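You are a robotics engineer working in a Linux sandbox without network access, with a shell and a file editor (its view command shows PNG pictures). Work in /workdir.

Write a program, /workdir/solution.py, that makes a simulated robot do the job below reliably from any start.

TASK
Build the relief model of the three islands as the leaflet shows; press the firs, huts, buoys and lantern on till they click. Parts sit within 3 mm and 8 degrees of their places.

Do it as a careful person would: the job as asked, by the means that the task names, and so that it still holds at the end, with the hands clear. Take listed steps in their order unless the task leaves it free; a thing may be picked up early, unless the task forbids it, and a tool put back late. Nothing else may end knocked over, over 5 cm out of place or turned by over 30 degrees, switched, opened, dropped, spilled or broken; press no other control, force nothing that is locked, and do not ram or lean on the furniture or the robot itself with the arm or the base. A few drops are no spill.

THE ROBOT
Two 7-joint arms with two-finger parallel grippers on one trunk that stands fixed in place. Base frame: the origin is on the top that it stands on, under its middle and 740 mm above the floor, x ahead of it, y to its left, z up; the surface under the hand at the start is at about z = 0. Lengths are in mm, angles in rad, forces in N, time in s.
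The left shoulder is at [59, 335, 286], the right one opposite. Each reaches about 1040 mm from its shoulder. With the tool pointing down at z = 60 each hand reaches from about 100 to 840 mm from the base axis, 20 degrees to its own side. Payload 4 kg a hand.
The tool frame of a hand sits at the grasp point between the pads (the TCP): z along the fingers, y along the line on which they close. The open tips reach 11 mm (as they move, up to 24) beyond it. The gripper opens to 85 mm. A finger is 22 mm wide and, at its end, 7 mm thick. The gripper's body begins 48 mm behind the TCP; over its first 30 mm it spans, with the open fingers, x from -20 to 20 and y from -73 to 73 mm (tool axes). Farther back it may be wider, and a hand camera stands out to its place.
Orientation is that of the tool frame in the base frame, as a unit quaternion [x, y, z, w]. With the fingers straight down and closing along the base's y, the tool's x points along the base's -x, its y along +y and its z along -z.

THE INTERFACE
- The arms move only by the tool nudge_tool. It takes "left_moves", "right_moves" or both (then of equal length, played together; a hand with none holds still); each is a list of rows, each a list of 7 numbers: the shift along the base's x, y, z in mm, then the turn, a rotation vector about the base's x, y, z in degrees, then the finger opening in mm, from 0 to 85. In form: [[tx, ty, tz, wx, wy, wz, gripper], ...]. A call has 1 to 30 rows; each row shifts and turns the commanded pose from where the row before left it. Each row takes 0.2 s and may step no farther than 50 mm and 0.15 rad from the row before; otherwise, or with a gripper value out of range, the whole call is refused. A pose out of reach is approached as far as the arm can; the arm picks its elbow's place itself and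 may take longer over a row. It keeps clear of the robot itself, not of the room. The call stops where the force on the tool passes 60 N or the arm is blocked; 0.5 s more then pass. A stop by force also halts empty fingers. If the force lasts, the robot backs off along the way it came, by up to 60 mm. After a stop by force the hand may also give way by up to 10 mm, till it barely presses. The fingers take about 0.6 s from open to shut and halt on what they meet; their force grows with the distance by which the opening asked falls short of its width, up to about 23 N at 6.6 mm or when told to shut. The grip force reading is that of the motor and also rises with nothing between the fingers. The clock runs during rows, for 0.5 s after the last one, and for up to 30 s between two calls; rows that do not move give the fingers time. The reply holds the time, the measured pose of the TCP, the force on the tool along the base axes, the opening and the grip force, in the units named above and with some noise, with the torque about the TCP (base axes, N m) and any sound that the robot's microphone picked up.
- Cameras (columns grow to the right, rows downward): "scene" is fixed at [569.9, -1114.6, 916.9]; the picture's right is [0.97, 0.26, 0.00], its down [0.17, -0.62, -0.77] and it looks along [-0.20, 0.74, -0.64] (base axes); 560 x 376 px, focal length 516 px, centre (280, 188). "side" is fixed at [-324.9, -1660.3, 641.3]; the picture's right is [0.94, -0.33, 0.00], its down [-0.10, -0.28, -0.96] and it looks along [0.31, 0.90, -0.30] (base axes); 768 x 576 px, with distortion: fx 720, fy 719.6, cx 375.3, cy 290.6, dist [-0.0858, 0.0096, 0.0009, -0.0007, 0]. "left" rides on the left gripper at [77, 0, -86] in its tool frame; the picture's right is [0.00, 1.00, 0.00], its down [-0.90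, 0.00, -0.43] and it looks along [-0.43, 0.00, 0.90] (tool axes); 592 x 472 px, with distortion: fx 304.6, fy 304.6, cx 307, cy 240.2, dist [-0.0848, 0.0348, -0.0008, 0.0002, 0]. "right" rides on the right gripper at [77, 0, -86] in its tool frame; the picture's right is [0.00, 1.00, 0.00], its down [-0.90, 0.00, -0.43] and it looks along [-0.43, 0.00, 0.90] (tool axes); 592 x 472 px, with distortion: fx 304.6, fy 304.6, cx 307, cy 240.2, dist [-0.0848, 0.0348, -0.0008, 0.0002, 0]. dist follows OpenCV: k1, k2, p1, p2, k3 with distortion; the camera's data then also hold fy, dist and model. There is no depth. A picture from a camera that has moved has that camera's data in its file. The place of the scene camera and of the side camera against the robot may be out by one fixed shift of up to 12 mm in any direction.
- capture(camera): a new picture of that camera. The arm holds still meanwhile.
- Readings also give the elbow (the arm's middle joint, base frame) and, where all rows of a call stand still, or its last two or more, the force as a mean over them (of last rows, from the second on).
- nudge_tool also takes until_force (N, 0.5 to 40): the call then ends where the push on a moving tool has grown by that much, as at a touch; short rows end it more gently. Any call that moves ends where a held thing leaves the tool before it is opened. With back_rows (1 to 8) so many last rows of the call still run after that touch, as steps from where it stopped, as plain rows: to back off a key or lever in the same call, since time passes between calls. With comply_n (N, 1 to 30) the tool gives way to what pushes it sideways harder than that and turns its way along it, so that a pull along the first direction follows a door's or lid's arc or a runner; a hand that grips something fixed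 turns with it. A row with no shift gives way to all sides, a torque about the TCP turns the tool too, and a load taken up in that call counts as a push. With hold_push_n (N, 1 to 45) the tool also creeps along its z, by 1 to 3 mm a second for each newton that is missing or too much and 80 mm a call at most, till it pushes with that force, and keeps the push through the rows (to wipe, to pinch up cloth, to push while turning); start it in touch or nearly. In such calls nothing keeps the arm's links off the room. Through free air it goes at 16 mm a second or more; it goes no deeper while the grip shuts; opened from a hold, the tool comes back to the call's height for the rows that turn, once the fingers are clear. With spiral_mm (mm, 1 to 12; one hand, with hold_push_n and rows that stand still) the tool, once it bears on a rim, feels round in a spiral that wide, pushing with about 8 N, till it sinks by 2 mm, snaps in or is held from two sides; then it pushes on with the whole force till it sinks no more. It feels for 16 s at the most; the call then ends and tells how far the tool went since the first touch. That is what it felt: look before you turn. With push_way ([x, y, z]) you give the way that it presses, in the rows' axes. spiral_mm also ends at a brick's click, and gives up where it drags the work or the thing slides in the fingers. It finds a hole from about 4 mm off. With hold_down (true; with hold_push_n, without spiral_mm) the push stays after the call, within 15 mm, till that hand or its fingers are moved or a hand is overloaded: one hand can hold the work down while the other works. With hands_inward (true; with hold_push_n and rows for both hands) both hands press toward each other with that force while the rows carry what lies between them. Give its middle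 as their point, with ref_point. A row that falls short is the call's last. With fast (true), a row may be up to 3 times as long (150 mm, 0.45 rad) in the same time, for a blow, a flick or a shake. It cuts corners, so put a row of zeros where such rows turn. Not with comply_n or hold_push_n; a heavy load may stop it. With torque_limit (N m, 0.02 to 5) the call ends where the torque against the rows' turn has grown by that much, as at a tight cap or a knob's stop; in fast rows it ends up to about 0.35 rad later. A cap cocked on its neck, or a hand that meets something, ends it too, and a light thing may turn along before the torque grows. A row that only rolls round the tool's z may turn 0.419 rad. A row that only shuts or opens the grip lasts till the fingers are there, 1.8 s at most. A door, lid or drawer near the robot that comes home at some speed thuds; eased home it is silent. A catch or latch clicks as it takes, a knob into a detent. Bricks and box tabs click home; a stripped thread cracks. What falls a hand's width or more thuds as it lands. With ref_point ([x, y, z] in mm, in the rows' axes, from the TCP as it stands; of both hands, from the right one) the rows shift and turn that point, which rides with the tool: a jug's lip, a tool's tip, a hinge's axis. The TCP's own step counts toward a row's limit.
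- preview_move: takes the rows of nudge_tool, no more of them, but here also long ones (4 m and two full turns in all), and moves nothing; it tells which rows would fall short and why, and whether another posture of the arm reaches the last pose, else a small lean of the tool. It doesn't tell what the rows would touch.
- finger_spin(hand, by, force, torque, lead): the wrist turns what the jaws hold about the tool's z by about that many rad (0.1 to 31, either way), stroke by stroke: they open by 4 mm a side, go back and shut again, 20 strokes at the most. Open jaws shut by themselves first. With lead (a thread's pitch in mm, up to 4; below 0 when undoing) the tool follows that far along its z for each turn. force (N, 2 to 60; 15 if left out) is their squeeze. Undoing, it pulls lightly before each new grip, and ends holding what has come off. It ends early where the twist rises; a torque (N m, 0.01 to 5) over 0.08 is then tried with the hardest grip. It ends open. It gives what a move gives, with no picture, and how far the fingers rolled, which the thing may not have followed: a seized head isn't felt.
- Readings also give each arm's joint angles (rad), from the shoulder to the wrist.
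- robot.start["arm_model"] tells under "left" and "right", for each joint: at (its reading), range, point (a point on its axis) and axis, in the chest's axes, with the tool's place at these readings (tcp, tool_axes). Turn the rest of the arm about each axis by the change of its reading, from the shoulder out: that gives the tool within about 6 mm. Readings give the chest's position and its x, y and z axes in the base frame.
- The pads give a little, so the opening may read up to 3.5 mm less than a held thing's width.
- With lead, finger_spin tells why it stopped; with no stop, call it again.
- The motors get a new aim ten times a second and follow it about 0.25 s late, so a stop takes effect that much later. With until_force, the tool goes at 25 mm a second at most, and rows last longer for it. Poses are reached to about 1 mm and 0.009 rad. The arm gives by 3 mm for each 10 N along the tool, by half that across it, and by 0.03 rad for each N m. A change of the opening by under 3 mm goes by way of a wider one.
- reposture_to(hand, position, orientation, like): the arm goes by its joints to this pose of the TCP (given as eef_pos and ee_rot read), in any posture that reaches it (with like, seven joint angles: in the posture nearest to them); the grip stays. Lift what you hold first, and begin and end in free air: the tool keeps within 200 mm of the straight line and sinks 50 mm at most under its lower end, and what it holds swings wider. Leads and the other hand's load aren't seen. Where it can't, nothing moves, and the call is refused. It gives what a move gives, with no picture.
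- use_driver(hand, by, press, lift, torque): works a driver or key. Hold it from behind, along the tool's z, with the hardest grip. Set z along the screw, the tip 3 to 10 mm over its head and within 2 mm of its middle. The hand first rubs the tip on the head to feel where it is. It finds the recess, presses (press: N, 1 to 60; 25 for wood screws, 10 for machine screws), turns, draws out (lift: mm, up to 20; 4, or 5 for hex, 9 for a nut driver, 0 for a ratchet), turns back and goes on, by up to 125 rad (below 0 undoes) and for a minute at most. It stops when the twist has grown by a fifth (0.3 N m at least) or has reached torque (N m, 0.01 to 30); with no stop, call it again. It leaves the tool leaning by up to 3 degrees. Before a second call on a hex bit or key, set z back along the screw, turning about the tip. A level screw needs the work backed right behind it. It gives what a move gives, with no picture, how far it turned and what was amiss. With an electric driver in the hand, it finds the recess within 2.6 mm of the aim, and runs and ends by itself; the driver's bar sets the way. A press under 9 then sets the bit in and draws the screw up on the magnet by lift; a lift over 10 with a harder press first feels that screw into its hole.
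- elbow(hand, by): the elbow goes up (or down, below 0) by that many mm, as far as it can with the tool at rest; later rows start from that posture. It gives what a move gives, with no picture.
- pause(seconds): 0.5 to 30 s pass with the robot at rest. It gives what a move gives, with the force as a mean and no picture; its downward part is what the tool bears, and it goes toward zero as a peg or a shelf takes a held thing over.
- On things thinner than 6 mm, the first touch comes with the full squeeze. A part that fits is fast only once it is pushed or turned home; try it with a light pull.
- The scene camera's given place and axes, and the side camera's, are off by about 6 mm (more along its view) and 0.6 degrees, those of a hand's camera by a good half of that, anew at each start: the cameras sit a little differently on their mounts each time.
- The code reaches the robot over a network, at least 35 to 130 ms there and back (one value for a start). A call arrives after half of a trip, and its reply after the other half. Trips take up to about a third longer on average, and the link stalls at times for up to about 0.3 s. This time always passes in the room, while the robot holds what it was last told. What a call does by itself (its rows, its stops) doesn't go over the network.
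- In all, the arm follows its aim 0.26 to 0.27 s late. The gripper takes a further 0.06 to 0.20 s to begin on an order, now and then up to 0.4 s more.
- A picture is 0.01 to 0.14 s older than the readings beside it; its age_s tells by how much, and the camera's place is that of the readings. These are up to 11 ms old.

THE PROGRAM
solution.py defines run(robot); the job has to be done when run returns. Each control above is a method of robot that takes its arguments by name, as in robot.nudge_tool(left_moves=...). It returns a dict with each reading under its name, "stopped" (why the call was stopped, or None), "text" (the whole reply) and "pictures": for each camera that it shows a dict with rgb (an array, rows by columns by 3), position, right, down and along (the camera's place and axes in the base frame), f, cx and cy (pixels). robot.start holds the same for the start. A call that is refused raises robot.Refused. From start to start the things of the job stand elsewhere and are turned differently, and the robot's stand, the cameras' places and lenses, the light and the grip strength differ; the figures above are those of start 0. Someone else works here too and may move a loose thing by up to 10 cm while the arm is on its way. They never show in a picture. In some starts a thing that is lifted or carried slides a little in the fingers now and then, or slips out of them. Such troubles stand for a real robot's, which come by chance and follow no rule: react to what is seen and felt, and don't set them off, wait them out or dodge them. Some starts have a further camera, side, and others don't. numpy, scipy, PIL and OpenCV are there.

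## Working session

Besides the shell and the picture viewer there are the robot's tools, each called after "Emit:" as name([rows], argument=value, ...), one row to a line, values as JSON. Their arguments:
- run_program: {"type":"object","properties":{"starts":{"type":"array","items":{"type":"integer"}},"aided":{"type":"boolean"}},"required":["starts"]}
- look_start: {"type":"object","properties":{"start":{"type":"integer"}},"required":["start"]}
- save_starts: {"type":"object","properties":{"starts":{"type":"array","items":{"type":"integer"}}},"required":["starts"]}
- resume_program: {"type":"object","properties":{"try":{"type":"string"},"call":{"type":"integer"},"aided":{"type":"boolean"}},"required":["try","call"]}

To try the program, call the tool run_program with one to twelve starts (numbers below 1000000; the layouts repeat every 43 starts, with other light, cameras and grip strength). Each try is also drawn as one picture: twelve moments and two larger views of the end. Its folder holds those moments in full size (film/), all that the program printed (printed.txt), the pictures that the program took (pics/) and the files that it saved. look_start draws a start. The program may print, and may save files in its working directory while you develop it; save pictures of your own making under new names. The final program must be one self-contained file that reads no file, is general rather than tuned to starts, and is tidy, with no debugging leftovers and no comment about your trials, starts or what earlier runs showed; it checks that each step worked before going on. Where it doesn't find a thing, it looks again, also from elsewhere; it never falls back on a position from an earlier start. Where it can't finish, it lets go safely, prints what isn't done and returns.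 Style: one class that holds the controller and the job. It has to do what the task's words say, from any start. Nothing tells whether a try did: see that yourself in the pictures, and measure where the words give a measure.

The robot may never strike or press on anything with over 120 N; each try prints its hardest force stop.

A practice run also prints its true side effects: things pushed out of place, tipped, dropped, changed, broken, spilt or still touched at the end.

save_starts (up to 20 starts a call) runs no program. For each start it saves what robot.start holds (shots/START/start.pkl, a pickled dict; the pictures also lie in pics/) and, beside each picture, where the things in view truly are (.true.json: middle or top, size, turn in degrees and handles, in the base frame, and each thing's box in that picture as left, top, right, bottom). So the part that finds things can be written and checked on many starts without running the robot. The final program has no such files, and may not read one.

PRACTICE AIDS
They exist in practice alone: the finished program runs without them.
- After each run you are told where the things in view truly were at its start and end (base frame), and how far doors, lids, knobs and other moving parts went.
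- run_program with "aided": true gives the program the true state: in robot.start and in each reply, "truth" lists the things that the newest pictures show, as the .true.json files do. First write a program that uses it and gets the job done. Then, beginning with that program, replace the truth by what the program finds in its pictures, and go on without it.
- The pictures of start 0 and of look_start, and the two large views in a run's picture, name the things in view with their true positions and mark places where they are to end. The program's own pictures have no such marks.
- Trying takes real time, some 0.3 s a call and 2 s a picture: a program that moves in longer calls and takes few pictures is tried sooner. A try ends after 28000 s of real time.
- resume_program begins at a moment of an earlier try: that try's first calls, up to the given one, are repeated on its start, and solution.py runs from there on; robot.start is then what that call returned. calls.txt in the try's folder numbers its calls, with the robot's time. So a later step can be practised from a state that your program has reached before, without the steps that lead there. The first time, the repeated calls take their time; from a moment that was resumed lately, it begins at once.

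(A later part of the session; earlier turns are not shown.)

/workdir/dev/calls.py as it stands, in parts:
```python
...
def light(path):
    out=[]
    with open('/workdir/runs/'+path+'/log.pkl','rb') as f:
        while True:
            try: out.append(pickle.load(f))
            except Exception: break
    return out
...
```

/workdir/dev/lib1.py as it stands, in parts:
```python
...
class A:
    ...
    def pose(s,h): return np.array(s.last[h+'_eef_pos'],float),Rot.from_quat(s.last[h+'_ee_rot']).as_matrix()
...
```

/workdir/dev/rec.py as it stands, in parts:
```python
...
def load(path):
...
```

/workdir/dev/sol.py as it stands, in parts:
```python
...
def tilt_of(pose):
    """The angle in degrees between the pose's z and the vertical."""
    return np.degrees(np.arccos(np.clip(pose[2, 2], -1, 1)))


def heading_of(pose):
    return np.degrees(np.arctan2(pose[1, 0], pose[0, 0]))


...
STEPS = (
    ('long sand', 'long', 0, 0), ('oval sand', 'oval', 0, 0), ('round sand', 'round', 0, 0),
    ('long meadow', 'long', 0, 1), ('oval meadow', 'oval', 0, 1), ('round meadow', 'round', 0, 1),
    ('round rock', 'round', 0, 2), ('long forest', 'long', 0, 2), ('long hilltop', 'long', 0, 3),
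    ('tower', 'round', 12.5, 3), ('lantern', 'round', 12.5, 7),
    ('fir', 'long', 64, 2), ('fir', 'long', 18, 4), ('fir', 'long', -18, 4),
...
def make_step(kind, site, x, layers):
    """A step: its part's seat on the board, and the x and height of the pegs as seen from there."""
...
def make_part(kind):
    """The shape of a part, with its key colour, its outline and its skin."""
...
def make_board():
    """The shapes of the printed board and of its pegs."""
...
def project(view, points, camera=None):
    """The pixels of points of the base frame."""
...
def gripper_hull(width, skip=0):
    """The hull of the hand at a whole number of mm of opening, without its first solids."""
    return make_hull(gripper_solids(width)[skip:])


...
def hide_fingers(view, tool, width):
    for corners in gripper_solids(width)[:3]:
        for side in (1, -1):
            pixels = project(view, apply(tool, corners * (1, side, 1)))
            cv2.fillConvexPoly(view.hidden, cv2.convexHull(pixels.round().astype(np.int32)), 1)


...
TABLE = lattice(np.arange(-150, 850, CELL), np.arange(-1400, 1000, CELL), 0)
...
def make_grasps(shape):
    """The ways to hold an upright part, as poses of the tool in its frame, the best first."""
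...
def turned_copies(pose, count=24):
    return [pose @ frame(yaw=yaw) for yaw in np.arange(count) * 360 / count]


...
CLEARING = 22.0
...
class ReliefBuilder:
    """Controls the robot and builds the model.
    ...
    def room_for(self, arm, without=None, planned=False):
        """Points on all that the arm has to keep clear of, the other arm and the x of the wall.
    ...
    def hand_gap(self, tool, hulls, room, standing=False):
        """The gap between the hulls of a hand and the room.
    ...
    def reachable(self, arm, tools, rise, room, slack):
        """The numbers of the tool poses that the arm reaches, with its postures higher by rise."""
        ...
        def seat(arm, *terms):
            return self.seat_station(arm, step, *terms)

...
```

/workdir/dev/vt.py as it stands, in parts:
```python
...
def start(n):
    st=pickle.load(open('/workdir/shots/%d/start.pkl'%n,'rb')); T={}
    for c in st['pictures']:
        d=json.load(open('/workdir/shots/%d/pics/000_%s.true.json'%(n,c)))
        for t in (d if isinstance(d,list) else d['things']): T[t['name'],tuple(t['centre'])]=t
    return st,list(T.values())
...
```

```bash
cd /workdir; sed -n 481,980p src/g_builder.py
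```

```text
        """Of the poses of a part, the one where the arm best holds it with the grasp, or None.

        The arm also has to reach the pose that is higher by rise. It should roll its wrist little
        from the angle roll, and avoid the poses at which it has had setbacks.
        """
        tools = [pose @ grasp.pose for pose in poses]
        options = []
        for number, joints in self.reachable(arm, tools, rise, room, slack):
            tool = tools[number]
            cost = 0.25 * abs(joints[6] - roll) + (costs[number] if costs else 0)
            for other in arm.shunned:
                if distance(tool, other) < 40:
                    cost += (2 + 2 * (abs(tool[:3, 1] @ other[:3, 1]) > 0.8)
                             + 2 * (angle_between(tool, other) < 12))
            options.append(Record(pose=poses[number], tool=tool, above=shifted(tool, rise * UP),
                                  joints=joints, cost=cost))
        best = None
        for option in sorted(options, key=lambda option: option.cost):
            if best and option.cost >= best.cost:
                break
            for spare, cramped in ((16, 0), (9, 1.5)):
                opening = min(grasp.width + spare, WIDE_OPEN)
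                hulls = [gripper_hull(round(width)) for width in (opening, grasp.width)]
                gap = self.hand_gap(option.tool, hulls, room, standing=True)
                cost = option.cost + cramped + max(slack + 6 - gap, 0) / 2
                if gap > slack and (best is None or cost < best.cost):
                    best = Record(**{**vars(option), 'cost': cost, 'opening': opening})
        return best

    def seat_station(self, arm, step, grasp, room, roll, slack=3.0):
        """The station that seats the step's part, with the camera over the board if it can be."""
        seat = self.board @ step.seat
        seats = turned_copies(seat) if self.shapes[step.kind].turned else [seat]
        costs = [distance(pose @ grasp.pose @ CAMERA_IN_TOOL, shifted(self.board, 150 * UP)) / 100
                 for pose in seats]
        return self.station(arm, seats, grasp, room, step.entry + CLEARING, roll, costs, slack)

    def seaters(self, step):
        """The arms and grasps that can seat the step's part, and their stations, the best first."""
        for grasp, arm in product(self.grasps[step.kind], self.arms):
            room = self.room_for(arm, planned=True)
            station = self.seat_station(arm, step, grasp, room, self.joints(arm)[6])
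            if station:
                yield arm, grasp, station

    def free_places(self, step, near):
        """Upright poses on the bare table, with costs; low where a hand can take the part home."""
        shape = self.shapes[step.kind]
        free = self.bare.astype(np.uint8)
        for thing, pose in self.known_things():
            corners = (apply(pose, thing.vertices) - TABLE[0, 0])[:, :2] / CELL
            cv2.fillConvexPoly(free, cv2.convexHull(corners.round().astype(np.int32)), 0)
        room = ndimage.distance_transform_edt(free)[::3, ::3].ravel() * CELL
        spots = TABLE[::3, ::3].reshape(-1, 3)
        crowding = np.maximum(shape.size / 2 + 50 - room, 0)
        spot_costs = crowding / 12 + np.linalg.norm(spots - near, axis=1) / 200
        spot_costs[(crowding > 42) | (spots[:, 0] < 60)] = np.inf
        poses, costs = [], []
        while len(poses) < 400 and spot_costs.min() < np.inf:
            best = spots[spot_costs.argmin()]
            poses += [frame(best, yaw) @ frame(-shape.middle * (1, 1, 0))
                      for yaw in range(0, 360, 30)]
            costs += [spot_costs.min()] * 12
            spot_costs[np.linalg.norm(spots - best, axis=1) < 65] = np.inf
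        handy = np.zeros(len(poses), bool)
        for arm, grasp, _ in islice(self.seaters(step), 6):
            room, tools = self.room_for(arm, planned=True), [pose @ grasp.pose for pose in poses]
            for number, _ in self.reachable(arm, tools, HOVER, room, slack=8):
                hulls = [gripper_hull(round(grasp.width + 9))]
                handy[number] |= self.hand_gap(tools[number], hulls, room, standing=True) > 8
        if shape.turned:
            handy = handy.reshape(-1, 12).any(1).repeat(12)
        costs = np.array(costs) + 8 * ~handy
        return [Record(pose=poses[k], cost=costs[k]) for k in np.argsort(costs, kind='stable')[:180]]

    def free_station(self, arm, shape, grasp, places, room, roll):
        """The best station at which to let the part go on one of the free places, or None."""
        best = None
        for cost, release in sorted(releases(shape, grasp), key=lambda option: option[0]):
            if best and cost + places[0].cost >= best.cost:
                break
            station = self.station(arm, [place.pose @ release for place in places], grasp, room,
                                   CLEARING, roll, [cost + place.cost for place in places], slack=6)
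            if station and (best is None or station.cost < best.cost):
                best = station
        return best

    def plan(self, part, grasps, find_station):
        """The best way for one hand to take the part to a station, or None."""
        upright = part.shape.turned and not part.astray
        sources = turned_copies(part.pose) if upright else [part.pose]
        best = None
        for arm in sorted(self.arms, key=lambda arm: arm is not self.working):
            room, trials = self.room_for(arm, part, planned=True), 0
            change = 0 if arm is self.working else 1.2 if arm.calibrated else 2
            for grasp in grasps:
                if best and change + grasp.outlook >= best.cost:
                    break
                take = self.station(arm, sources, grasp, room, HOVER, self.joints(arm)[6])
                put = take and find_station(arm, grasp, room, take.joints[6])
                cost = change + grasp.cost + take.cost + put.cost if put else np.inf
                if put and (best is None or cost < best.cost):
                    best = Record(arm=arm, part=part, grasp=grasp, take=take, put=put, cost=cost)
                trials += bool(put)
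                if trials == 8:
                    break
        return best

    def plan_relay(self, step, part):
        """The best way to bring the part to a free place of the table, or None."""
        def release(arm, grasp, *terms):
            return self.free_station(arm, part.shape, grasp, places, *terms)

        places = self.free_places(step, part.middle)
        plan = not part.astray and self.plan(part, self.grasps[step.kind], release)
        if plan and plan.take.cost < AWKWARD:
            return plan
        return cheapest(plan, self.plan(part, loose_grasps(part.shape, part.pose), release))

    def choose(self, step):
        """Plans how to take the next part for the step: one that is astray, else the nearest.

        If no hand can well bring a part straight to its seat, the plan takes it to a free place.
        """
        def seat(arm, *terms):
            return self.seat_station(arm, step, *terms)

        parts = sorted(self.parts_for(step)[0], key=lambda part: (
            not part.astray, distance(part.pose, self.working.aim)))
        for part in parts:
            direct = not part.astray and self.plan(part, self.grasps[step.kind], seat)
            plan = direct
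            if not direct or direct.take.cost >= AWKWARD:
                plan = cheapest(direct, self.plan_relay(step, part))
            if plan:
                return Record(**vars(plan), direct=plan is direct)
        self.drop_parts(parts[:1])
        raise RuntimeError(f'no hand can take the {step.kind}')

    # ------------------------------------------------------------ handling parts

    def confirm(self, part, view):
        """The part as a close view shows it; it may have been moved since it was last seen."""
        match = fit_resting(view, part.shape, part.pose)
        self.debug('confirm', match.score, match.share, match.middle - part.middle, part.quality)
        stayed = part.quality > 0.5 and distance(match.pose, part.pose) < 4
        self.drop_parts([part])
        if match.score > (0.3 if part.astray else 0.42 if stayed else 0.6):
            self.note_part(match, max(part.quality, 0.95), part.astray)
        self.take_stock(view, least=0.7)
        for found in self.parts:
            if found.kind == part.kind and distance(found.pose, part.pose) < 20:
                return found
        self.working.errand = None
        raise RuntimeError(f'the {part.kind} is not where it was seen')

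    def approach(self, step):
        """Brings an open hand over a part for the step; returns the plan, checked from there."""
        for _ in range(4):
            plan = self.choose(step)
            arm, part, pose = plan.arm, plan.part, plan.take.pose
            arm.errand = plan.take.tool
            if not arm.calibrated:
                self.calibrate(arm)
                continue
            self.work_with(arm)
            self.grip(arm, plan.take.opening)
            self.travel(arm, plan.take.above, plan.take.joints)
            plan.part = found = self.confirm(part, self.look(arm))
            upright = found.shape.turned and not found.astray
            pose = frame(found.pose[:3, 3], heading_of(pose)) if upright else found.pose
            plan.take = self.station(arm, [pose], plan.grasp, self.room_for(arm, found), HOVER,
                                     self.joints(arm)[6], slack=1.5)
            if plan.take and found.astray == part.astray and self.is_near(arm, plan.take.above):
                return plan
        raise RuntimeError(f'the hand did not get over the {step.kind}')

    def is_near(self, arm, pose):
        return distance(pose, arm.aim) < 15 and angle_between(pose, arm.aim) < 20

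    def pick(self, plan):
        """Takes the part up, and notes how it sits in the fingers."""
        arm, part, take = plan.arm, plan.part, plan.take
        self.grip(arm, take.opening)
        across = take.tool[:3, 1]
        way = unit(UP - across[2] * across)
        way *= np.ptp(apply(part.pose, part.shape.vertices) @ way).clip(0, 45) + 4
        self.jump(arm, shifted(take.tool, way), take.joints)
        self.advance(arm, -way, 4)
        if self.tool(arm)[2, 3] > take.tool[2, 3] + 2.5:
            self.glide(arm, shifted(arm.aim, way), step=8)
            self.drop_parts([part])
            raise RuntimeError(f'the fingers met something beside the {part.kind}')
        self.grip(arm, 0)
        self.drop_parts([part])
        tool, width = self.tool(arm), self.width(arm)
        self.debug('pick', (tool - take.tool)[:3, 3], width - plan.grasp.width)
        if not -5 - 0.15 * width * part.astray < width - plan.grasp.width < 4:
            raise RuntimeError(f'the fingers did not close on the {part.kind}')
        off_centre = (inverse(tool) @ take.tool)[1, 3] * tool[:3, 1]
        arm.load = make_load(part.shape, inverse(tool) @ shifted(take.pose, -off_centre), width)
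        self.lift(arm)

    def pegs_at(self, arm):
        """Points on the pegs that the load is close to, and may hang on."""
        pegs = apply(self.board, self.peg_shape.skin)
        load = apply(arm.aim @ arm.load.pose, arm.load.shape.skin)
        return pegs[cKDTree(load[:, :2]).query(pegs[:, :2])[0] < 12]

    def lift(self, arm):
        """Lifts the load gently off the ground and off any peg, to which it gives way."""
        pegs = self.pegs_at(arm)
        foot = lowest_point([arm.load.hull], arm.aim)
        top = arm.aim[2, 3] + max(pegs[:, 2].max(initial=0) + 6 - foot, 12)
        for _ in range(10):
            if (self.advance(arm, (top - arm.aim[2, 3]) * UP, 4 if len(pegs) else 10)
                    or arm.aim[2, 3] > top - 2):
                return
            if not len(pegs):
                break
            middle = apply(arm.aim @ arm.load.pose, arm.load.shape.middle)
            self.give_way(arm, pegs[np.linalg.norm(pegs - middle, axis=1).argmin()], UP, (1, 1, 1))
        kind = arm.load.kind
        self.let_go(arm, self.width(arm) + 9, 25 * UP)
        raise RuntimeError(f'the {kind} is caught on something')

    def check_grip(self, arm, view):
        """Finds how the held part sits in the fingers now; it may have slid or tipped in them."""
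        shape, pose = arm.load.shape, view.tool @ arm.load.pose
        match = fit([view], shape, pose, (1, 0.5, 0.01, 0.01, 0.01, 0.01 if shape.turned else 3),
                    (8, 5, 3, 2), frame(yaw=heading_of(view.tool))[:3, :3])
        starts = [match.pose]
        if match.score < 0.7:
            pads = view.tool @ frame((0, 0, finger_tip(arm.load.width) - 4))
            starts += [pads @ twist((x, 0, z, 0, pitch, 0)) @ inverse(pads) @ pose
                       for x in (0, -6, 6) for z in (0, 4) for pitch in (0, -12, 12)]
        slid = best_of(fit([view], shape, start, (2, 0.5, 3, 1, 8, 3), (12, 8, 5, 3, 2),
                           view.tool[:3, :3]) for start in starts)
        self.debug('grip', match.score, (match.pose - pose)[:3, 3] @ view.tool[:3, :3], slid.score, (slid.pose - pose)[:3, 3] @ view.tool[:3, :3], angle_between(slid.pose, match.pose), self.width(arm) - arm.load.width)
        differs = (distance(slid.pose, match.pose) > 2.5
                   or angle_between(slid.pose, match.pose) > (3.5 if shape.turned else 1.5))
        if slid.score > match.score + (0.05 if differs else 0.15):
            match = slid
            self.debug('SLID')
        if match.score < 0.4:
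            arm.errand = None
            raise RuntimeError(f'the {shape.kind} sits badly in the fingers')
        arm.load = make_load(shape, inverse(view.tool) @ match.pose, self.width(arm))

    def held(self, arm):
        """The grasp that the hand has on its load."""
        return Record(pose=inverse(arm.load.pose), width=arm.load.width)

    def line_up(self, arm, step):
        """Brings the held part over its pegs; returns the station that seats it."""
        for looks in range(5):
            station = self.seat_station(arm, step, self.held(arm), self.room_for(arm),
                                        self.joints(arm)[6], slack=0)
            if station is None:
                raise RuntimeError(f'the {step.kind} cannot be put on with this grip')
            arm.errand = station.tool
            if looks and self.is_near(arm, station.above):
                return station
            self.carry(arm, station)
            view = self.look(arm)
            self.check_grip(arm, view)
            if not self.track_board(covered(view, [(arm.load.shape, view.tool @ arm.load.pose)])):
                self.put_down(arm, step)
                self.find_board_again()
                raise RuntimeError('the board is not where it was')
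        raise RuntimeError(f'the {step.kind} could not be lined up')

    def give_way(self, arm, pivot, way, axes):
        """Bears lightly along the way, then shifts and turns the load as the pegs push it.

        It turns about the pivot, and only about those of the base's axes that are marked.
        """
        start = arm.aim
        self.follow(arm, [shifted(start, 2 * way)] * 4)
        force = np.array(self.reading[arm.hand + '_mean force'])
        couple = self.reading[arm.hand + '_moment'] - np.cross(pivot - start[:3, 3], force) / 1000
        turn = np.clip(20 * np.sign(couple) * np.maximum(np.abs(couple) - 0.03, 0), -1.2, 1.2)
        yielding = twist((*np.clip(0.22 * force[:2], -1, 1), 0, *(turn * axes)))
        self.debug('feel', force, couple * 100, axes, self.tool(arm)[:3, 3] - start[:3, 3])
        self.follow(arm, [frame(pivot) @ yielding @ frame(-pivot) @ start] * 2)

    def insert(self, arm, step, seated, joints):
        """Slides the held part down its pegs; returns how far the tool stays above seated."""
        def left():
            return self.tool(arm)[2, 3] - seated[2, 3]

        self.jump(arm, shifted(seated, (step.entry + 8) * UP), joints)
        self.sounds = ''
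        self.advance(arm, -12.5 * UP, 3)
        for number, force in enumerate((4, 4, 5, 5, 5, 6, 6, 6, 7, 8, 9, 10)):
            if left() > step.entry + 2 or number > 1 and left() > step.entry - 1.5:
                break
            depth = np.clip(step.entry - left(), 0, arm.load.shape.high[2])
            pegs = [x for x, top in step.pegs if top > min(left(), step.entry - 1)]
            pivot = apply(arm.aim @ arm.load.pose, (np.mean(pegs), 0, depth / 2))
            self.give_way(arm, pivot, -UP, (depth > 6, depth > 6, len(pegs) > 1))
            pressing = step.clicks and left() < step.entry - 3
            self.advance(arm, -max(left() + 4, 2) * UP, max(force, 8 * pressing))
            self.debug('low', left(), (self.tool(arm) - seated)[:2, 3], np.array(self.reading[arm.hand + '_ft_force']), self.sounds)
            if left() < 1.5 or 'snap' in self.sounds or number > 1 and left() < 3.5:
                break
        if step.clicks and 'snap' not in self.sounds and left() < 3.5:
            self.push_down(arm, 12)
            self.debug('push', self.tool(arm)[:3, 3] - seated[:3, 3], self.sounds)
        return left()

    def let_go(self, arm, opening, way):
        """Opens the fingers and draws the hand back by way, then up."""
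        self.last_seen[arm.load.kind], arm.load = arm.aim[:3, 3], None
        self.grip(arm, opening)
        clear = shifted(arm.aim, way)
        self.follow(arm, between(arm.aim, clear, 4) + between(clear, shifted(clear, 50 * UP), 15))

    def height_seen(self, view, step):
        """How far above its seat the view shows the step's part; None if it isn't on its pegs."""
        shape = self.shapes[step.kind]
        self.track_board(covered(view, [(shape, self.board @ step.seat)]))
        seat = self.board @ step.seat
        spread = (0.3, 0.3, 4, 0.5, 0.5 if shape.turned else 2, 0.5)
        match = best_of(fit([view], shape, shifted(seat, rise * UP), spread, axes=seat[:3, :3])
                        for rise in np.arange(0, step.entry + 1, 6))
        self.debug('seen', match.score, match.share, (match.pose - seat)[:3, 3])
        height = match.middle[2] - apply(seat, shape.middle)[2]
        return height if match.score > 0.45 and height > -5 else None

    def press_home(self, arm, step, station):
        """Pushes the part down with the finger tips on its top."""
        shape = self.shapes[step.kind]
        self.grip(arm, max(0.45 * (shape.high[1] - shape.low[1]), 8))
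        start = shape.high[2] + min(step.entry, 20)
        self.jump(arm, shifted(station.tool, start * UP), station.joints)
        self.advance(arm, -start * UP, 6)
        self.push_down(arm, 16)
        self.debug('press', self.tool(arm)[:3, 3] - station.tool[:3, 3], self.sounds)
        self.glide(arm, shifted(station.tool, (step.entry + 65) * UP))
        self.grip(arm, station.opening)

    def see_home(self, arm, step, station):
        """Checks that the part sits on its seat, and has clicked if it should; else presses it."""
        for presses in range(4):
            height = self.height_seen(self.look(arm), step)
            if height is None:
                raise RuntimeError(f'the {step.kind} is not on its pegs')
            clicked = self.sounds.rfind('snap') > self.sounds.rfind('pop')
            if height < 3 and (clicked or presses > 1 or not step.clicks):
                step.done = True
                return
            self.press_home(arm, step, station)
        step.stuck = True
        raise RuntimeError(f'the {step.kind} does not go home')

    def put_on(self, arm, step):
        """Slides the held part onto its pegs and lets go; where it misses, it looks again."""
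        for offset in (0, 0, 1.5, -1.5):
            station = self.line_up(arm, step)
            seated = shifted(station.tool, offset * np.cross(station.tool[:3, 1], UP))
            left = self.insert(arm, step, seated, station.joints)
            if left < step.entry - 4:
                self.let_go(arm, station.opening, (step.entry + 10 - left) * UP)
                return self.see_home(arm, step, station)
            self.lift(arm)
        raise RuntimeError(f'the {step.kind} did not go on its pegs')

    def put_down(self, arm, step):
        """Sets the held part on a free place of the table."""
        shape = arm.load.shape
        station = self.free_station(arm, shape, self.held(arm), self.free_places(step, arm.aim[:3, 3]),
                                    self.room_for(arm), self.joints(arm)[6])
        if station is None:
            raise RuntimeError(f'there is no room to put the {shape.kind} down')
        self.debug('put down', station.cost, station.pose[:3, 3], tilt_of(station.pose), 180 - tilt_of(station.tool))
        arm.errand = station.tool
        self.carry(arm, station)
        self.advance(arm, -(CLEARING + 3) * UP, 3)
        self.glide(arm, shifted(arm.aim, UP))
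        self.let_go(arm, station.opening, -25 * unit(station.tool[:3, 2] - UP))
        if tilt_of(station.pose) < 25:
            place = frame(station.pose[:3, 3] * (1, 1, 0), heading_of(station.pose))
            self.note_part(Record(shape=shape, pose=place), 0.4)

    def set_down_here(self, arm):
        """Lowers the load onto whatever is under it, and lets go."""
        self.advance(arm, -(lowest_point([arm.load.hull], arm.aim) + 3) * UP, 3)
        self.let_go(arm, self.width(arm) + 9, 25 * UP)

    def free_hand(self, step):
        """Gets the hand empty and clear of things, as it may not be after a setback."""
        arm = self.working
        if arm.load:
            self.lift(arm)
            if not any(self.succeeds(self.put_down, arm, step) or not arm.load for _ in range(3)):
                self.set_down_here(arm)
        if self.hand_gap(arm.aim, self.hulls(arm), self.room_for(arm)) < 35 or not arm.opening:
            self.grip(arm, arm.opening or self.width(arm) + 9)
            self.advance(arm, max(85 - lowest_point(self.hulls(arm), arm.aim), 10) * UP, 10)

    def finish_on_pegs(self, step):
        """Sees the step's part home if it has landed on its pegs; tells whether it has."""
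        seat = self.board @ step.seat
        for part in [] if step.stuck else self.parts_for(step)[0]:
            offset = inverse(seat) @ part.pose
            askew = tilt_of(offset) if part.shape.turned else angle_between(seat, part.pose)
            if np.linalg.norm(offset[:2, 3]) < 4 and offset[2, 3] < step.entry - 1 and askew < 12:
                step.stuck = True
                self.drop_parts([part])
                for arm, _, station in self.seaters(step):
                    if not arm.calibrated:
                        self.calibrate(arm)
                    self.work_with(arm)
                    self.grip(arm, station.opening)
                    self.travel(arm, shifted(station.tool, (step.entry + 65) * UP), station.joints)
                    self.sounds = ''
                    self.see_home(arm, step, station)
                    break
                return True
        return False

    # ------------------------------------------------------------ the job

    def attempt(self, step, in_doubt):
        """Brings a part to its seat, or at least to a better place."""
        self.free_hand(step)
        if in_doubt:
            self.find_board_again()
        if self.parts_for(step)[1]:
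            self.search(step)
        if not self.parts_for(step)[0]:
            step.misses += 1
            raise RuntimeError(f'the {step.kind} was not found')
        if not self.finish_on_pegs(step):
            plan = self.approach(step)
            self.debug('plan', plan.arm.hand, plan.direct, plan.cost, plan.grasp.pose[:3, 3], 180 - tilt_of(plan.take.tool), 180 - tilt_of(plan.grasp.pose), plan.part.middle, plan.part.quality)
            self.pick(plan)
            step.stuck = False
            if plan.direct:
                self.put_on(plan.arm, step)
            else:
                self.put_down(plan.arm, step)

    def succeeds(self, action, *terms):
        """Tells whether the action went without a setback; after one, the arms vary their ways."""
        for arm in self.arms:
            arm.errand = None
        try:
            action(*terms)
        except self.setbacks as setback:
            print(f'Setback: {setback}.', self.reading['clock'], self.robot.n)
            for arm in self.arms:
                arm.shunned += [] if arm.errand is None else [arm.errand]
            return False
        return True

    def get_ready(self):
        """Finds the board, calibrates a camera on it and looks for the parts."""
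        self.locate_board()
        arms = sorted(self.arms, key=lambda arm: np.linalg.norm(arm.base - self.board[:3, 3]))
        if not any(self.succeeds(self.calibrate, arm) for arm in arms):
            raise RuntimeError('the board does not show clearly')
        self.survey()

    def do_step(self, step):
        for arm in self.arms:
            arm.shunned = []
        for number in range(ATTEMPTS):
            if step.done or step.misses > 1:
                break
            self.succeeds(self.attempt, step, number % 5 == 4)
        self.succeeds(self.free_hand, step)

    def debug(self, *items):
        print('   ', *(f'{item:.2f}' if isinstance(item, float) else np.round(item, 1) if isinstance(item, np.ndarray) else item for item in items), file=self.robot.trace)

    def build(self):
        """Takes the steps in order; one that would cover an unfinished step is left out."""
        if any(self.succeeds(self.get_ready) for _ in range(2)):
            for number, step in enumerate(self.steps):
                self.debug('STEP', step.kind, self.reading['clock'], self.robot.n)
                if all(other.done for other in self.steps[:number] if other.site == step.site):
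                    self.do_step(step)
        for arm in self.arms:
            self.succeeds(self.park, arm)
        left = [step.kind for step in self.steps if not step.done]
        print(f'Not done: {", ".join(left)}.' if left else 'The model is built.')


def run(robot):
    ReliefBuilder(robot).build()
```

```bash
cd /workdir; cat dev/devrun.py; cat dev/vt.py; cat dev/cs.py; cat dev/calls.py; cat dev/pics.py; cat dev/ed.py; ls runs/019_start15 runs | head -80
```

```text
import sys,time,pickle,builtins,os,traceback,json,io
import numpy as np
import sol
from rec import Rec,load
class P(pickle.Pickler):
    def persistent_id(s,o):
        if type(o) is sol.Record:
            if hasattr(o,'vertices'): return ('shape',getattr(o,'kind',None))
            if hasattr(o,'image'): return ('view',{k:v for k,v in vars(o).items() if k not in('image','hidden','hues')})
class Faulty(sol.ReliefBuilder):
    rate=0; todo=None; cases=None
    def dump(s,tag,**k):
        if s.cases is None: return
        d={a:v for a,v in vars(s).items() if a not in('robot','setbacks','shapes','grasps','rng','board_shape','peg_shape','cases','unknown')}
        d['reading']={a:v for a,v in s.reading.items() if a not in('pictures','text')}; d['bare']=np.packbits(s.bare)
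        f=io.BytesIO(); P(f).dump(dict(state=d,**k)); pickle.dump((tag,s.robot.n,f.getvalue()),s.cases); s.cases.flush()
    def look(s,arm,picture=None):
        v=super().look(arm,picture); v.n=0 if picture else s.robot.n; v.hand=arm.hand; v.width=s.width(arm); return v
    def num(s,step): return [i for i,x in enumerate(s.steps) if x is step][0]
    def check_grip(s,arm,view): s.dump('grip',views=[view],hand=arm.hand); return super().check_grip(arm,view)
    def confirm(s,part,view): s.dump('confirm',views=[view],part=part); return super().confirm(part,view)
    def height_seen(s,view,step): s.dump('seen',views=[view],step=s.num(step)); return super().height_seen(view,step)
    def take_stock(s,view,*a,**k): s.dump('stock',views=[view]); return super().take_stock(view,*a,**k)
    def choose(s,step): s.dump('choose',step=s.num(step)); return super().choose(step)
    def put_down(s,arm,step): s.dump('down',hand=arm.hand,step=s.num(step)); return super().put_down(arm,step)
    def travel(s,arm,goal,joints):
        try: return super().travel(arm,goal,joints)
        except s.setbacks as e: s.dump('way',hand=arm.hand,goal=goal,joints=joints,why=str(e)); raise
    def put_on(s,arm,step):
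        if not hasattr(step,'hit'):
            step.hit=1
            if s.rng.random()<s.rate: s.todo=s.rng.random()**.6
        try: super().put_on(arm,step)
        finally: s.todo=None
    def follow(s,arm,poses,**o):
        if s.todo is not None and arm.load and not o and len(poses)>4:
            k=int(s.todo*(len(poses)-2))+1; s.todo=None
            a=max(k-10,0)
            if a: super().follow(arm,poses[:a])
            way=[arm.aim,*poses[a:k+2]]
            rows=[np.r_[(b-c)[:3,3],np.degrees(sol.spin_vector(b[:3,:3]@c[:3,:3].T)),0 if i<len(way)-4 else min(arm.load.width+14,85)].tolist() for i,(c,b) in enumerate(zip(way,way[1:]))]
            ld,arm.load=arm.load,None
            s.take_reply(arm,s.robot.nudge_tool(**{arm.hand+'_moves':rows}),way[-1]); arm.load=ld
            s.debug('INJECT',arm.aim[:3,3])
            super().follow(arm,[arm.aim]*2)
        return super().follow(arm,poses,**o)
def number(start):
    for k,v in json.load(open('/workdir/dev/starts.json')).items():
        if np.abs(np.array(v)-start['left_eef_pos']).max()<.6: return int(k)
def make(r,inject):
    n=number(r.start)
    b=Faulty(r); b.rate=inject.get(n,inject.get('all',0)); b.rng=np.random.default_rng(inject.get('seed',0)*100+(n or 0)); return b
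MV,LOC=sol.make_view,sol.locate
def run(robot,inject={},resume=None):
    r=Rec(robot,load('/workdir/runs/'+resume[0]),resume[1]) if resume else Rec(robot)
    t=time.time(); c=time.process_time(); said=[]
    open('sol_used.py','w').write(open(sol.__file__).read())
    def both(*a,**k):
        builtins.print(*a,file=r.trace)
        if 'file' not in k: said.append(' '.join(map(str,a)))
    def mv(p,g): v=MV(p,g); v.gain=g; return v
    def loc(views,shape,things,spot):
        m=LOC(views,shape,things,spot); b.dump('locate',views=views,kind=shape.kind,spot=spot,pose=m.pose,score=m.score); return m
    sol.print=both; sol.make_view=mv; sol.locate=loc
    try: b=make(r,inject); b.cases=open('cases.pkl','wb'); b.build()
    except Exception:
        traceback.print_exc(file=r.trace); said.append(traceback.format_exc()[-300:])
    print(sum('Setback' in x for x in said),'setbacks;',said[-1],'real',round(time.time()-t),'cpu',round(time.process_time()-c))
import sys,time; sys.path.insert(0,'/workdir/dev')
from cam import grid,save,pickle
from sol import *
np.set_printoptions(precision=2,suppress=True,linewidth=170)
NOM=frame((76.64,0,-86.2),turn=Rotation.from_matrix(np.array([[0,1,0],[-.9032,0,-.4293],[-.4293,0,.9032]]).T).as_matrix())
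MOUNT=NOM@frame((2.568,-.6,-2.387),turn=spin(np.array([.677,6.02,.333])*1e-3))
def mv(p):
    g=table_gain(p['rgb']); return make_view(p,np.ones(3) if g is None else g)
def shot(s):
    v=mv(s['pic']); h=s['hand']
    v.tool=frame(s['read'][h+'_eef_pos'],turn=(v.pose@inverse(NOM))[:3,:3]); v.pose=v.tool@MOUNT; v.width=s['read'][h+'_width']; return v
def overlay(v,shape,pose,size=None,zoom=4,hidden=None,text='',out=None):
    c=project(v,apply(pose,shape.middle)); uv=project(v,apply(pose,shape.vertices))
    size=size or int(np.abs(uv-c).max()+8); zoom=(out or 300)/(2*size)
    A=np.array([[zoom,0,-(c[0]-size)*zoom],[0,zoom,-(c[1]-size)*zoom]])
    im=cv2.warpAffine(np.clip(v.image,0,255).astype(np.uint8),A,(out or 300,)*2,flags=cv2.INTER_CUBIC)
    e=visible_edges(v,shape,pose,True)
    if len(e.points)>0:
        trace_edges(e,2)
        for p,f,w in zip(e.pixels,e.found,e.weights):
            cv2.circle(im,tuple(((A@np.r_[p,1])*16).astype(int)),14,(0,255,255) if w>.5 and np.linalg.norm(p-f)<.9 else (255,0,255),-1,cv2.LINE_AA,4)
    cv2.putText(im,text,(3,14),0,.45,(255,255,255),1); return im

import json
def start(n):
    st=pickle.load(open('/workdir/shots/%d/start.pkl'%n,'rb')); T={}
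    for c in st['pictures']:
        d=json.load(open('/workdir/shots/%d/pics/000_%s.true.json'%(n,c)))
        for t in (d if isinstance(d,list) else d['things']): T[t['name'],tuple(t['centre'])]=t
    return st,list(T.values())
def kindof(n):
    n=n.replace(' layer','').replace('model ','').replace('lighthouse ','')
    for k in ('hut','lantern'):
        if k in n: return k
    return n
def sview(st,h):
    v=mv(st['pictures'][h])
    if h in('left','right'): hide_fingers(v,v.pose@inverse(CAMERA_IN_TOOL),85)
    return v
from rec import load,Replay,End
def topmap(b,T=()):
    im=np.where(b.bare[...,None],(200,170,120),(60,60,60)).astype(np.uint8); im=cv2.resize(im,None,fx=3,fy=3,interpolation=cv2.INTER_NEAREST)
    px=lambda p:((np.asarray(p)[...,:2]-TABLE[0,0,:2])/CELL*3+1).round().astype(np.int32)
    u=unknown_things(b.bare); u=u[u[:,2]>35]
    for p,z in zip(px(u),u[:,2]): cv2.circle(im,tuple(map(int,p)),1,(int(min(z,255)),0,200),-1)
    cv2.polylines(im,[px(apply(b.board,ring(rectangle(*BOARD_SIZE),0)))],True,(0,0,255),2)
    for p in b.parts: cv2.polylines(im,[px(apply(p.pose,ring(b.shapes[p.kind].outline,0)))],True,(255,0,0),1)
    for p in px(TRUNK): cv2.circle(im,tuple(map(int,p)),1,(0,255,0),-1)
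    y=px(b.board[:3,3])[1]; im=im[max(y-400,0):y+400]
    return np.ascontiguousarray(im.transpose(1,0,2)[::-1,::-1])
from vt import *
import sol,glob
SH={k:make_part(k) for k in dict.fromkeys(s[0] for s in STEPS)}; GR=None; BS,PS=make_board()
def case(name,grasps=False):
    global GR
    d=pickle.load(open(name if '/' in name else '/workdir/dev/cases/'+name+'.pkl','rb'))
    b=sol.ReliefBuilder.__new__(sol.ReliefBuilder); vars(b).update(d['state']); b.debug=lambda *a:None
    b.shapes=SH; b.board_shape,b.peg_shape=BS,PS; b.setbacks=(RuntimeError,)
    if grasps:
        GR=GR or {k:make_grasps(s) for k,s in SH.items()}; b.grasps=GR
    old=b.steps; b.steps=[make_step(*s) for s in STEPS]
    for s,o in zip(b.steps,old): s.done=o.done
    for p in b.parts: p.shape=SH[p.kind]
    for a in b.arms:
        if a.load: a.load.shape=SH[a.load.kind]
    for v in d.get('views',[]): v.image=v.image.astype(np.float32)
    return b,Record(**d)
def cropv(v,pt,r,out=250):
    c=project(v,np.array(pt,float)); size=r*v.focal[0]/np.linalg.norm(v.pose[:3,3]-pt); z=out/2/size
    A=np.array([[z,0,-(c[0]-size)*z],[0,z,-(c[1]-size)*z]])
    return cv2.warpAffine(np.clip(v.image,0,255).astype(np.uint8),A,(out,out),flags=cv2.INTER_CUBIC)
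import sys,pickle,numpy as np
def light(path):
    out=[]
    with open('/workdir/runs/'+path+'/log.pkl','rb') as f:
        while True:
            try: out.append(pickle.load(f))
            except Exception: break
    return out
def show(L,a,b,full=False):
    for n in range(a,min(b+1,len(L))):
        m,kw,rep=L[n]
        hand=kw.get('hand') or kw.get('camera') or ('left' if 'left_moves' in kw else 'right')
        if isinstance(rep,str): print(n,m,'REFUSED',rep[:200]); continue
        if m=='capture': print(n,'capture',hand); continue
        s=''
        if m=='nudge_tool':
            r=np.array(kw[hand+'_moves']); s='%dr sum %s g%.0f %s'%(len(r),np.round(r[:,:6].sum(0),0).astype(int).tolist(),r[-1,6],{k:v for k,v in kw.items() if 'moves' not in k and k!='push_way'} or '')
        heard=[l for l in rep['text'].splitlines() if 'heard' in l]
        print(n,rep['clock'],hand[0],m[:5],s,'->',rep[hand+'_eef_pos'],'F',rep[hand+'_ft_force'],'w',rep[hand+'_width'],(rep['stopped'] or '')[:(400 if full else 70)],*heard)
if __name__=='__main__':
    show(light(sys.argv[1]),int(sys.argv[2]),int(sys.argv[3]),len(sys.argv)>4)
import sys,cv2,numpy as np
from calls import light
def get(L,n):
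    rep=L[n][2]; p=next(iter(rep['pictures'].values())); return cv2.imdecode(p['rgb'],1)
if __name__=='__main__':
    L=light(sys.argv[1]); ims=[]
    for a in sys.argv[2:]:
        lo,_,hi=a.partition('-')
        for n in range(int(lo),int(hi or lo)+1):
            if L[n][0]=='capture':
                im=get(L,n)[...,::-1].copy(); cv2.putText(im,str(n),(5,25),0,.8,(255,255,255),2); ims.append(im)
    cols=2 if len(ims)<=4 else 3 if len(ims)<=9 else 4
    while len(ims)%cols: ims.append(ims[0]*0)
    g=np.vstack([np.hstack(ims[i:i+cols]) for i in range(0,len(ims),cols)])
    if g.shape[1]>1500: g=cv2.resize(g,None,fx=1500/g.shape[1],fy=1500/g.shape[1],interpolation=cv2.INTER_AREA)
    cv2.imwrite('/workdir/view/a.png',g)
def edit(p,*pairs):
    p='/workdir/src/'+p; s=open(p).read()
    for x in pairs:
        if len(x)==2:
            a,b=x; assert s.count(a)==1,(s.count(a),a); s=s.replace(a,b)
        else:
            a,e,b=x; assert s.count(a)==1,(s.count(a),a); i=s.index(a); j=s.index(e,i) if e else len(s); s=s[:i]+b+s[j:]
    open(p,'w').write(s)
runs:
004_start0
005_start0
006_start0
007_start0
008_start0
009_start0
009_start1
010_start0
011_start0
012_start0
013_start0
013_start1
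013_start2
013_start3
014_start0
014_start1
014_start2
014_start3
014_start4
014_start5
014_start6
014_start7
015_start2
016_start2
017_start2
018_start2
019_start10
019_start11
019_start12
019_start13
019_start14
019_start15
019_start8
019_start9

runs/019_start15:
calls.txt
cases.pkl
film
film.png
log.pkl
pics
printed.txt
sol_used.py
solution.py
trace.txt
```

```bash
cd /workdir; sed -n '/STEP yellow buoy/,$p' runs/019_start15/trace.txt | head -70; cat runs/019_start15/printed.txt
```

```text
    STEP yellow buoy 1345.50 519
    confirm 0.91 1.00 [ 2.  -0.3 -0. ] 0.82
    plan right True 3.01 [ 0.   0.  26.5] 0.00 0.00 [231.4 -84.3  12. ] 0.95
    pick [ 0.1 -0.9  0.6] -1.60
    grip 0.83 [-1.4  0.2  0. ] 0.82 [-0.9  0.2 -0.7] 0.18 0.00
    board 0.85 0.20 [-1.5  0.8] -0.06
    feel [-2.2 -0.8  2.1] [-4.9 -0.9  1.1] (np.False_, np.False_, False) [-0.7 -0.3 -1.6]
    low -1.39 [-1.2 -0.9] [-0.5 -1.1  0. ] heard: snap
    board 0.88 0.22 [-0.4  0.2] 0.07
    seen 0.82 1.00 [ 0.  -0.2  1.5]
    STEP red buoy 1393.20 539
    confirm 0.87 1.00 [ 0.6 -0.3 -0. ] 0.78
    plan right False 8.44 [ 0.   0.  26.5] 0.00 0.00 [  72.4 -653.5   12. ] 0.95
    pick [-0.1 -0.   0.3] -1.50
    put down 8.23 [  75. -650.    0.] 0.00 0.36
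    confirm 0.84 1.00 [-1.2 -1.2 -0. ] 0.40
    plan right False 8.45 [ 0.   0.  26.5] 0.00 0.00 [  73.8 -651.2   12. ] 0.95
    pick [ 0.1  0.1 -0.7] -1.70
    put down 8.38 [ 7.5e+01 -6.5e+02  3.0e-01] 0.00 0.26
    confirm 0.86 1.00 [ 0.7 -0.2 -0. ] 0.40
    plan right False 8.46 [ 0.   0.  26.5] 0.00 0.00 [  75.7 -650.2   12. ] 0.95
    pick [-0.2 -0.1  0.8] -1.40
    put down 8.24 [  75. -650.    0.] 0.00 0.11
    confirm 0.84 1.00 [ 0.3 -0.7 -0. ] 0.40
    plan right False 8.49 [ 0.   0.  26.5] 0.00 0.00 [  75.3 -650.7   12. ] 0.95
    pick [-0.  -0.8 -0.1] -1.00
    put down 8.21 [  75. -650.    0.] 0.00 0.23
    board 0.96 0.31 [ 0.6 -0.9] 0.04
    confirm 0.87 1.00 [ 0.2  0.8 -0. ] 0.40
    plan right False 8.43 [ 0.   0.  26.5] 0.00 0.00 [  75.2 -649.2   12. ] 0.95
    pick [-0.2 -0.2  0.3] -1.00
    put down 8.23 [  75. -650.    0.] 0.00 0.26
    confirm 0.85 1.00 [-0.2 -0.6 -0. ] 0.40
    plan right False 8.45 [ 0.   0.  26.5] 0.00 0.00 [  74.8 -650.6   12. ] 0.95
    pick [ 0.3 -0.7  0.8] -1.00
    put down 8.24 [  75. -650.    0.] 0.00 0.26
    confirm 0.82 1.00 [-0.2  0.4 -0. ] 0.40
    plan right False 8.45 [ 0.   0.  26.5] 0.00 0.00 [  74.8 -649.6   12. ] 0.95
    pick [ 0.5 -0.6  0.3] -0.80
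    put down 8.24 [  75. -650.    0.] 0.00 0.32
    confirm 0.86 1.00 [-0.6 -1.  -0. ] 0.40
    plan right False 8.49 [ 0.   0.  26.5] 0.00 0.00 [  74.4 -651.    12. ] 0.95
    pick [0.4 0.3 0.1] -1.00
    put down 8.23 [  75. -650.    0.] 0.00 0.26
    confirm 0.85 1.00 [ 0.1 -1.3 -0. ] 0.40
    plan right False 8.43 [ 0.   0.  26.5] 0.00 0.00 [  75.1 -651.3   12. ] 0.95
    pick [-0.5 -0.1  0.2] -1.20
    put down 8.20 [  75. -650.    0.] 0.00 0.16
    board 0.96 0.29 [0.2 0.2] -0.03
    confirm 0.87 1.00 [-0.5  0.6 -0. ] 0.40
    plan right False 8.45 [ 0.   0.  26.5] 0.00 0.00 [  74.5 -649.4   12. ] 0.95
    pick [-0.  -0.  -0.9] -0.40
    put down 8.46 [ 7.5e+01 -6.5e+02  5.0e-01] 0.00 0.23
    confirm 0.85 1.00 [-0.9 -0.5 -0. ] 0.40
    plan right False 8.45 [ 0.   0.  26.5] 0.00 0.00 [  74.1 -650.5   12. ] 0.95
    pick [ 1.2 -0.3 -0.5] -0.70
    put down 8.25 [  75. -650.    0.] 0.00 0.16
    confirm 0.86 1.00 [-0.8  0.4 -0. ] 0.40
    plan right False 8.45 [ 0.   0.  26.5] 0.00 0.00 [  74.2 -649.6   12. ] 0.95
    pick [-0.  -0.  -0.3] -0.40
    put down 8.23 [  75. -650.    0.] 0.00 0.11
    confirm 0.85 1.00 [ 0.2 -0.7 -0. ] 0.40
    plan right False 8.45 [ 0.   0.  26.5] 0.00 0.00 [  75.2 -650.7   12. ] 0.95
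    pick [ 0.7 -0.5 -0.1] -0.50
    put down 8.23 [  75. -650.    0.] 0.00 0.23
    confirm 0.85 1.00 [-0.7 -0.7 -0. ] 0.40
    plan right False 8.45 [ 0.   0.  26.5] 0.00 0.00 [  74.3 -650.7   12. ] 0.95
    pick [1.1 0.3 0.5] -0.70
    put down 8.23 [  75. -650.    0.] 0.00 0.11
    STEP purple boat 1737.00 705
6 setbacks; Not done: red buoy. real 2580 cpu 425
```

```bash
cd /workdir/dev; cat rec.py; cat > cl.py <<'E'
"""case loader: cases(run, tag) -> list of (tag,call,bytes); open_case(run,entry) -> (builder, record)"""
from vt import *
import sol,io,functools
from calls import light
SH={k:make_part(k) for k in dict.fromkeys(s[0] for s in STEPS)}; BS,PS=make_board()
@functools.lru_cache(None)
def GR(): return {k:make_grasps(s) for k,s in SH.items()}
@functools.lru_cache(2)
def LOG(run): return light(run)
def cases(run,tag=None,lo=0,hi=1e9):
    out=[]
    with open('/workdir/runs/'+run+'/cases.pkl','rb') as f:
        while True:
            try: e=pickle.load(f)
            except Exception: break
            if (tag is None or e[0]==tag) and lo<=e[1]<=hi: out.append(e)
    return out
def open_case(run,e,images=True):
    class U(pickle.Unpickler):
        def persistent_load(s,p):
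            if p[0]=='shape': return SH.get(p[1],BS)
            v=Record(**p[1])
            if images:
                rep=LOG(run)[v.n][2]; pic=rep['pictures'][v.hand]
                rgb=cv2.imdecode(pic['rgb'],1) if pic['rgb'].ndim<3 else pic['rgb']
                v.image=(rgb*v.gain).astype(np.float32); v.hidden=np.zeros(v.image.shape[:2],np.uint8); hide_fingers(v,v.tool,v.width)
            return v
    d=U(io.BytesIO(e[2])).load()
    b=sol.ReliefBuilder.__new__(sol.ReliefBuilder); vars(b).update(d.pop('state')); b.debug=lambda *a:None
    b.shapes=SH; b.board_shape,b.peg_shape=BS,PS; b.setbacks=(RuntimeError,); b.grasps=GR(); b.unknown=None
    b.bare=np.unpackbits(b.bare)[:TABLE[...,0].size].reshape(TABLE.shape[:2]).astype(bool)
    old=b.steps; b.steps=[make_step(*s) for s in STEPS]
    for s,o in zip(b.steps,old): s.done=o.done
    return b,Record(**d)
def cropv(v,pt,r,out=250):
    c=project(v,np.array(pt,float)); size=r*v.focal[0]/np.linalg.norm(v.pose[:3,3]-pt); z=out/2/size
    A=np.array([[z,0,-(c[0]-size)*z],[0,z,-(c[1]-size)*z]])
    return cv2.warpAffine(np.clip(v.image,0,255).astype(np.uint8),A,(out,out),flags=cv2.INTER_CUBIC)
E
cat > t1.py <<'E'
from cl import *
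run='019_start15'
e=cases(run,'choose',539)[0]
b,d=open_case(run,e)
step=b.steps[d.step]; print(step.kind,b.board[:3,3],heading_of(b.board),(b.board@step.seat)[:3,3])
for g in b.grasps[step.kind]:
  for arm in b.arms:
    room=b.room_for(arm,planned=True)
    seats=turned_copies(b.board@step.seat)
    tools=[s@g.pose for s in seats]
    r=b.reachable(arm,tools,step.entry+CLEARING,room,3)
    print(arm.hand,round(180-tilt_of(g.pose)),[ (n*15,[round(b.hand_gap(tools[n],[gripper_hull(round(w)) for w in (g.width+sp,g.width)],room,True),1) for sp in (9,5)]) for n,_ in r])
E
python3 t1.py
```

```text
import sys,pickle,os,time,copy,numpy as np
class Rec:
    """recording proxy"""
    def __init__(s,robot,replay=None,upto=0):
        s.r=robot; s.Refused=robot.Refused; s.f=open('log.pkl','wb'); s.replay=replay; s.upto=upto; s.n=0; s.trace=open('trace.txt','w',buffering=1)
        s.start=replay[0][2] if replay else robot.start
        s.put('start',{},s.start)
    def put(s,m,kw,rep):
        import cv2
        if isinstance(rep,dict):
            rep=dict(rep); rep['pictures']={k:dict(p,rgb=cv2.imencode('.png',p['rgb'],[cv2.IMWRITE_PNG_COMPRESSION,1])[1]) for k,p in (rep.get('pictures') or {}).items()}
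        pickle.dump((m,kw,rep),s.f); s.f.flush()
    def __getattr__(s,m):
        def call(**kw):
            s.n+=1
            if s.replay and s.n<=s.upto:
                m0,kw0,rep=s.replay[s.n]
                assert m0==m,(s.n,m0,m)
                s.put(m,kw0,rep)
                if isinstance(rep,str): raise s.Refused(rep)
                return rep
            try: rep=getattr(s.r,m)(**kw)
            except s.Refused as e:
                s.put(m,kw,str(e)); raise
            s.put(m,kw,rep); return rep
        return call
def load(path):
    import cv2
    out=[]
    with open(path if path.endswith('.pkl') else path+'/log.pkl','rb') as f:
        while True:
            try: m,kw,rep=pickle.load(f)
            except Exception: break
            if isinstance(rep,dict):
                for p in rep['pictures'].values(): p['rgb']=cv2.imdecode(p['rgb'],1)
            out.append((m,kw,rep))
    return out
class Refused(Exception): pass
class End(BaseException): pass
class Replay:
    Refused=Refused
    def __init__(s,log): s.log=log; s.start=log[0][2]; s.n=0; s.trace=sys.stdout
    def __getattr__(s,m):
        def call(**kw):
            s.n+=1
            if s.n>=len(s.log): raise End('end of log')
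            m0,kw0,rep=s.log[s.n]
            if m0!=m: raise End('diverged at %d: %s vs %s'%(s.n,m0,m))
            if isinstance(rep,str): raise Refused(rep)
            return rep
        return call
red buoy [ 247.94 -449.1    -0.  ] -89.71824804911415 [ 230.22 -485.19   17.99]
right 0 []
left 0 []
right 15 [(90, [-15.1, -14.7]), (105, [-7.7, -7.4]), (120, [-3.1, -3.5])]
left 15 []
right 15 [(255, [-15.8, -15.1]), (270, [-15.1, -14.7]), (285, [-7.7, -7.4]), (300, [-3.1, -3.5])]
left 15 []
right 30 [(105, [-3.5, -2.0]), (120, [-4.2, -4.2]), (315, [-16.3, -15.9])]
left 30 [(150, [-3.9, -3.9]), (165, [2.7, 2.7]), (180, [2.6, 2.6])]
right 30 [(135, [-16.3, -15.9]), (255, [-16.3, -16.1]), (270, [-6.9, -6.5]), (285, [-3.5, -2.0]), (300, [-2.4, -1.6])]
left 30 [(330, [-8.5, -8.5]), (345, [1.5, 1.5])]
right 45 []
left 45 [(180, [-4.9, -4.2])]
right 45 [(120, [-5.9, -5.9]), (135, [-9.8, -9.7]), (255, [-10.4, -9.6])]
left 45 [(0, [-6.8, -6.8])]
```

```bash
cd /workdir/dev; cat > t1.py <<'E'
from cl import *
run='019_start15'
e=cases(run,'choose',539)[0]
b,d=open_case(run,e)
arm=b.arms[0]; print(arm.lengths,arm.limits,arm.shoulder)
upper, fore, hand = arm.lengths
print(np.sqrt(upper ** 2 + fore ** 2 + 2 * upper * fore * np.cos(arm.limits[3])))
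step=b.steps[d.step]; g=b.grasps[step.kind][0]
t=b.board@step.seat@g.pose
print(np.linalg.norm(t[:3,3]-hand*t[:3,2]-arm.shoulder))
room=b.room_for(arm,planned=True)
print([round(b.hand_gap(s@g.pose,[gripper_hull(round(w)) for w in (g.width+9,g.width)],room,True),1) for s in turned_copies(b.board@step.seat)])
for n in range(43):
    st,T=start(n)
    for x in T:
        if 'board' in x['name'] or 'base' in x['name'] : print(n,x['name'],x['centre'],x.get('turn'),end=' | ')
E
python3 t1.py; python3 -c "
import json;d=json.load(open('/workdir/shots/15/pics/000_scene.true.json'));print(d if isinstance(d,list) else d.keys())" | cut -c1-700
```

```text
[420.81 314.42 309.5 ] [[-2.95  2.95]
 [-2.1   2.1 ]
 [-2.95  2.95]
 [ 0.23  2.5 ]
 [-2.95  2.95]
 [-1.94  1.94]
 [-2.95  2.95]] [  60. -330.  286.]
[730.27 252.63]
240.126339963223
[5.7, 4.1, 0.5, -3.5, -4.2, -4.9, -10.7, -13.5, -11.1, -1.3, 3.3, 5.4, 5.7, 4.1, 0.5, -3.5, -4.2, -4.9, -10.7, -13.5, -11.1, -1.3, 3.3, 5.4]
0 blue sea board [295.0, -132.0, 52.0] None | 1 blue sea board [344.0, -30.0, 52.0] None | 2 blue sea board [345.0, -204.0, 52.0] None | 3 blue sea board [338.0, -226.0, 52.0] None | 4 blue sea board [332.0, -120.0, 52.0] None | 5 blue sea board [322.0, -219.0, 52.0] None | 6 blue sea board [330.0, -104.0, 52.0] None | 7 blue sea board [314.0, -530.0, 52.0] None | 8 blue sea board [336.0, -222.0, 52.0] None | 9 blue sea board [332.0, -20.0, 52.0] None | 10 blue sea board [332.0, -320.0, 52.0] None | 11 blue sea board [246.0, 63.0, 52.0] None | 12 blue sea board [333.0, -726.0, 52.0] None | 13 blue sea board [305.0, -110.0, 52.0] None | 14 blue sea board [326.0, -106.0, 52.0] None | 15 blue sea board [248.0, -449.0, 52.0] None | 16 blue sea board [335.0, 11.0, 52.0] None | 17 blue sea board [332.0, -220.0, 52.0]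 None | 18 blue sea board [332.0, -620.0, 52.0] None | 19 blue sea board [258.0, -513.0, 52.0] None | 20 blue sea board [343.0, -212.0, 52.0] None | 21 blue sea board [328.0, -318.0, 52.0] None | 22 blue sea board [343.0, 97.0, 52.0] None | 23 blue sea board [332.0, -420.0, 52.0] None | 24 blue sea board [271.0, -170.0, 52.0] None | 25 blue sea board [338.0, -26.0, 52.0] None | 26 blue sea board [308.0, -323.0, 52.0] None | 27 blue sea board [337.0, -23.0, 52.0] None | 28 blue sea board [282.0, 30.0, 52.0] None | 29 blue sea board [315.0, -11.0, 52.0] None | 30 blue sea board [325.0, -311.0, 52.0] None | 31 blue sea board [269.0, -52.0, 52.0] None | 32 blue sea board [332.0, -120.0, 52.0] None | 33 blue sea board [334.0, 85.0, 52.0] None | 34 blue sea board [332.0, -420.0, 52.0] None | 35 blue sea board [337.0, 70.0, 52.0] None | 36 blue sea board [323.0, -119.0, 52.0] None | 37 blue sea board [282.0, -270.0, 52.0] None | 38 blue sea board [320.0, -123.0, 52.0] None | 39 blue sea board [332.0, -220.0, 52.0] None | 40 blue sea board [341.0, -223.0, 52.0] None | 41 blue sea board [275.0, 54.0, 52.0] None | 42 blue sea board [332.0, -120.0, 52.0] None | dict_keys(['time_s', 'things'])
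```

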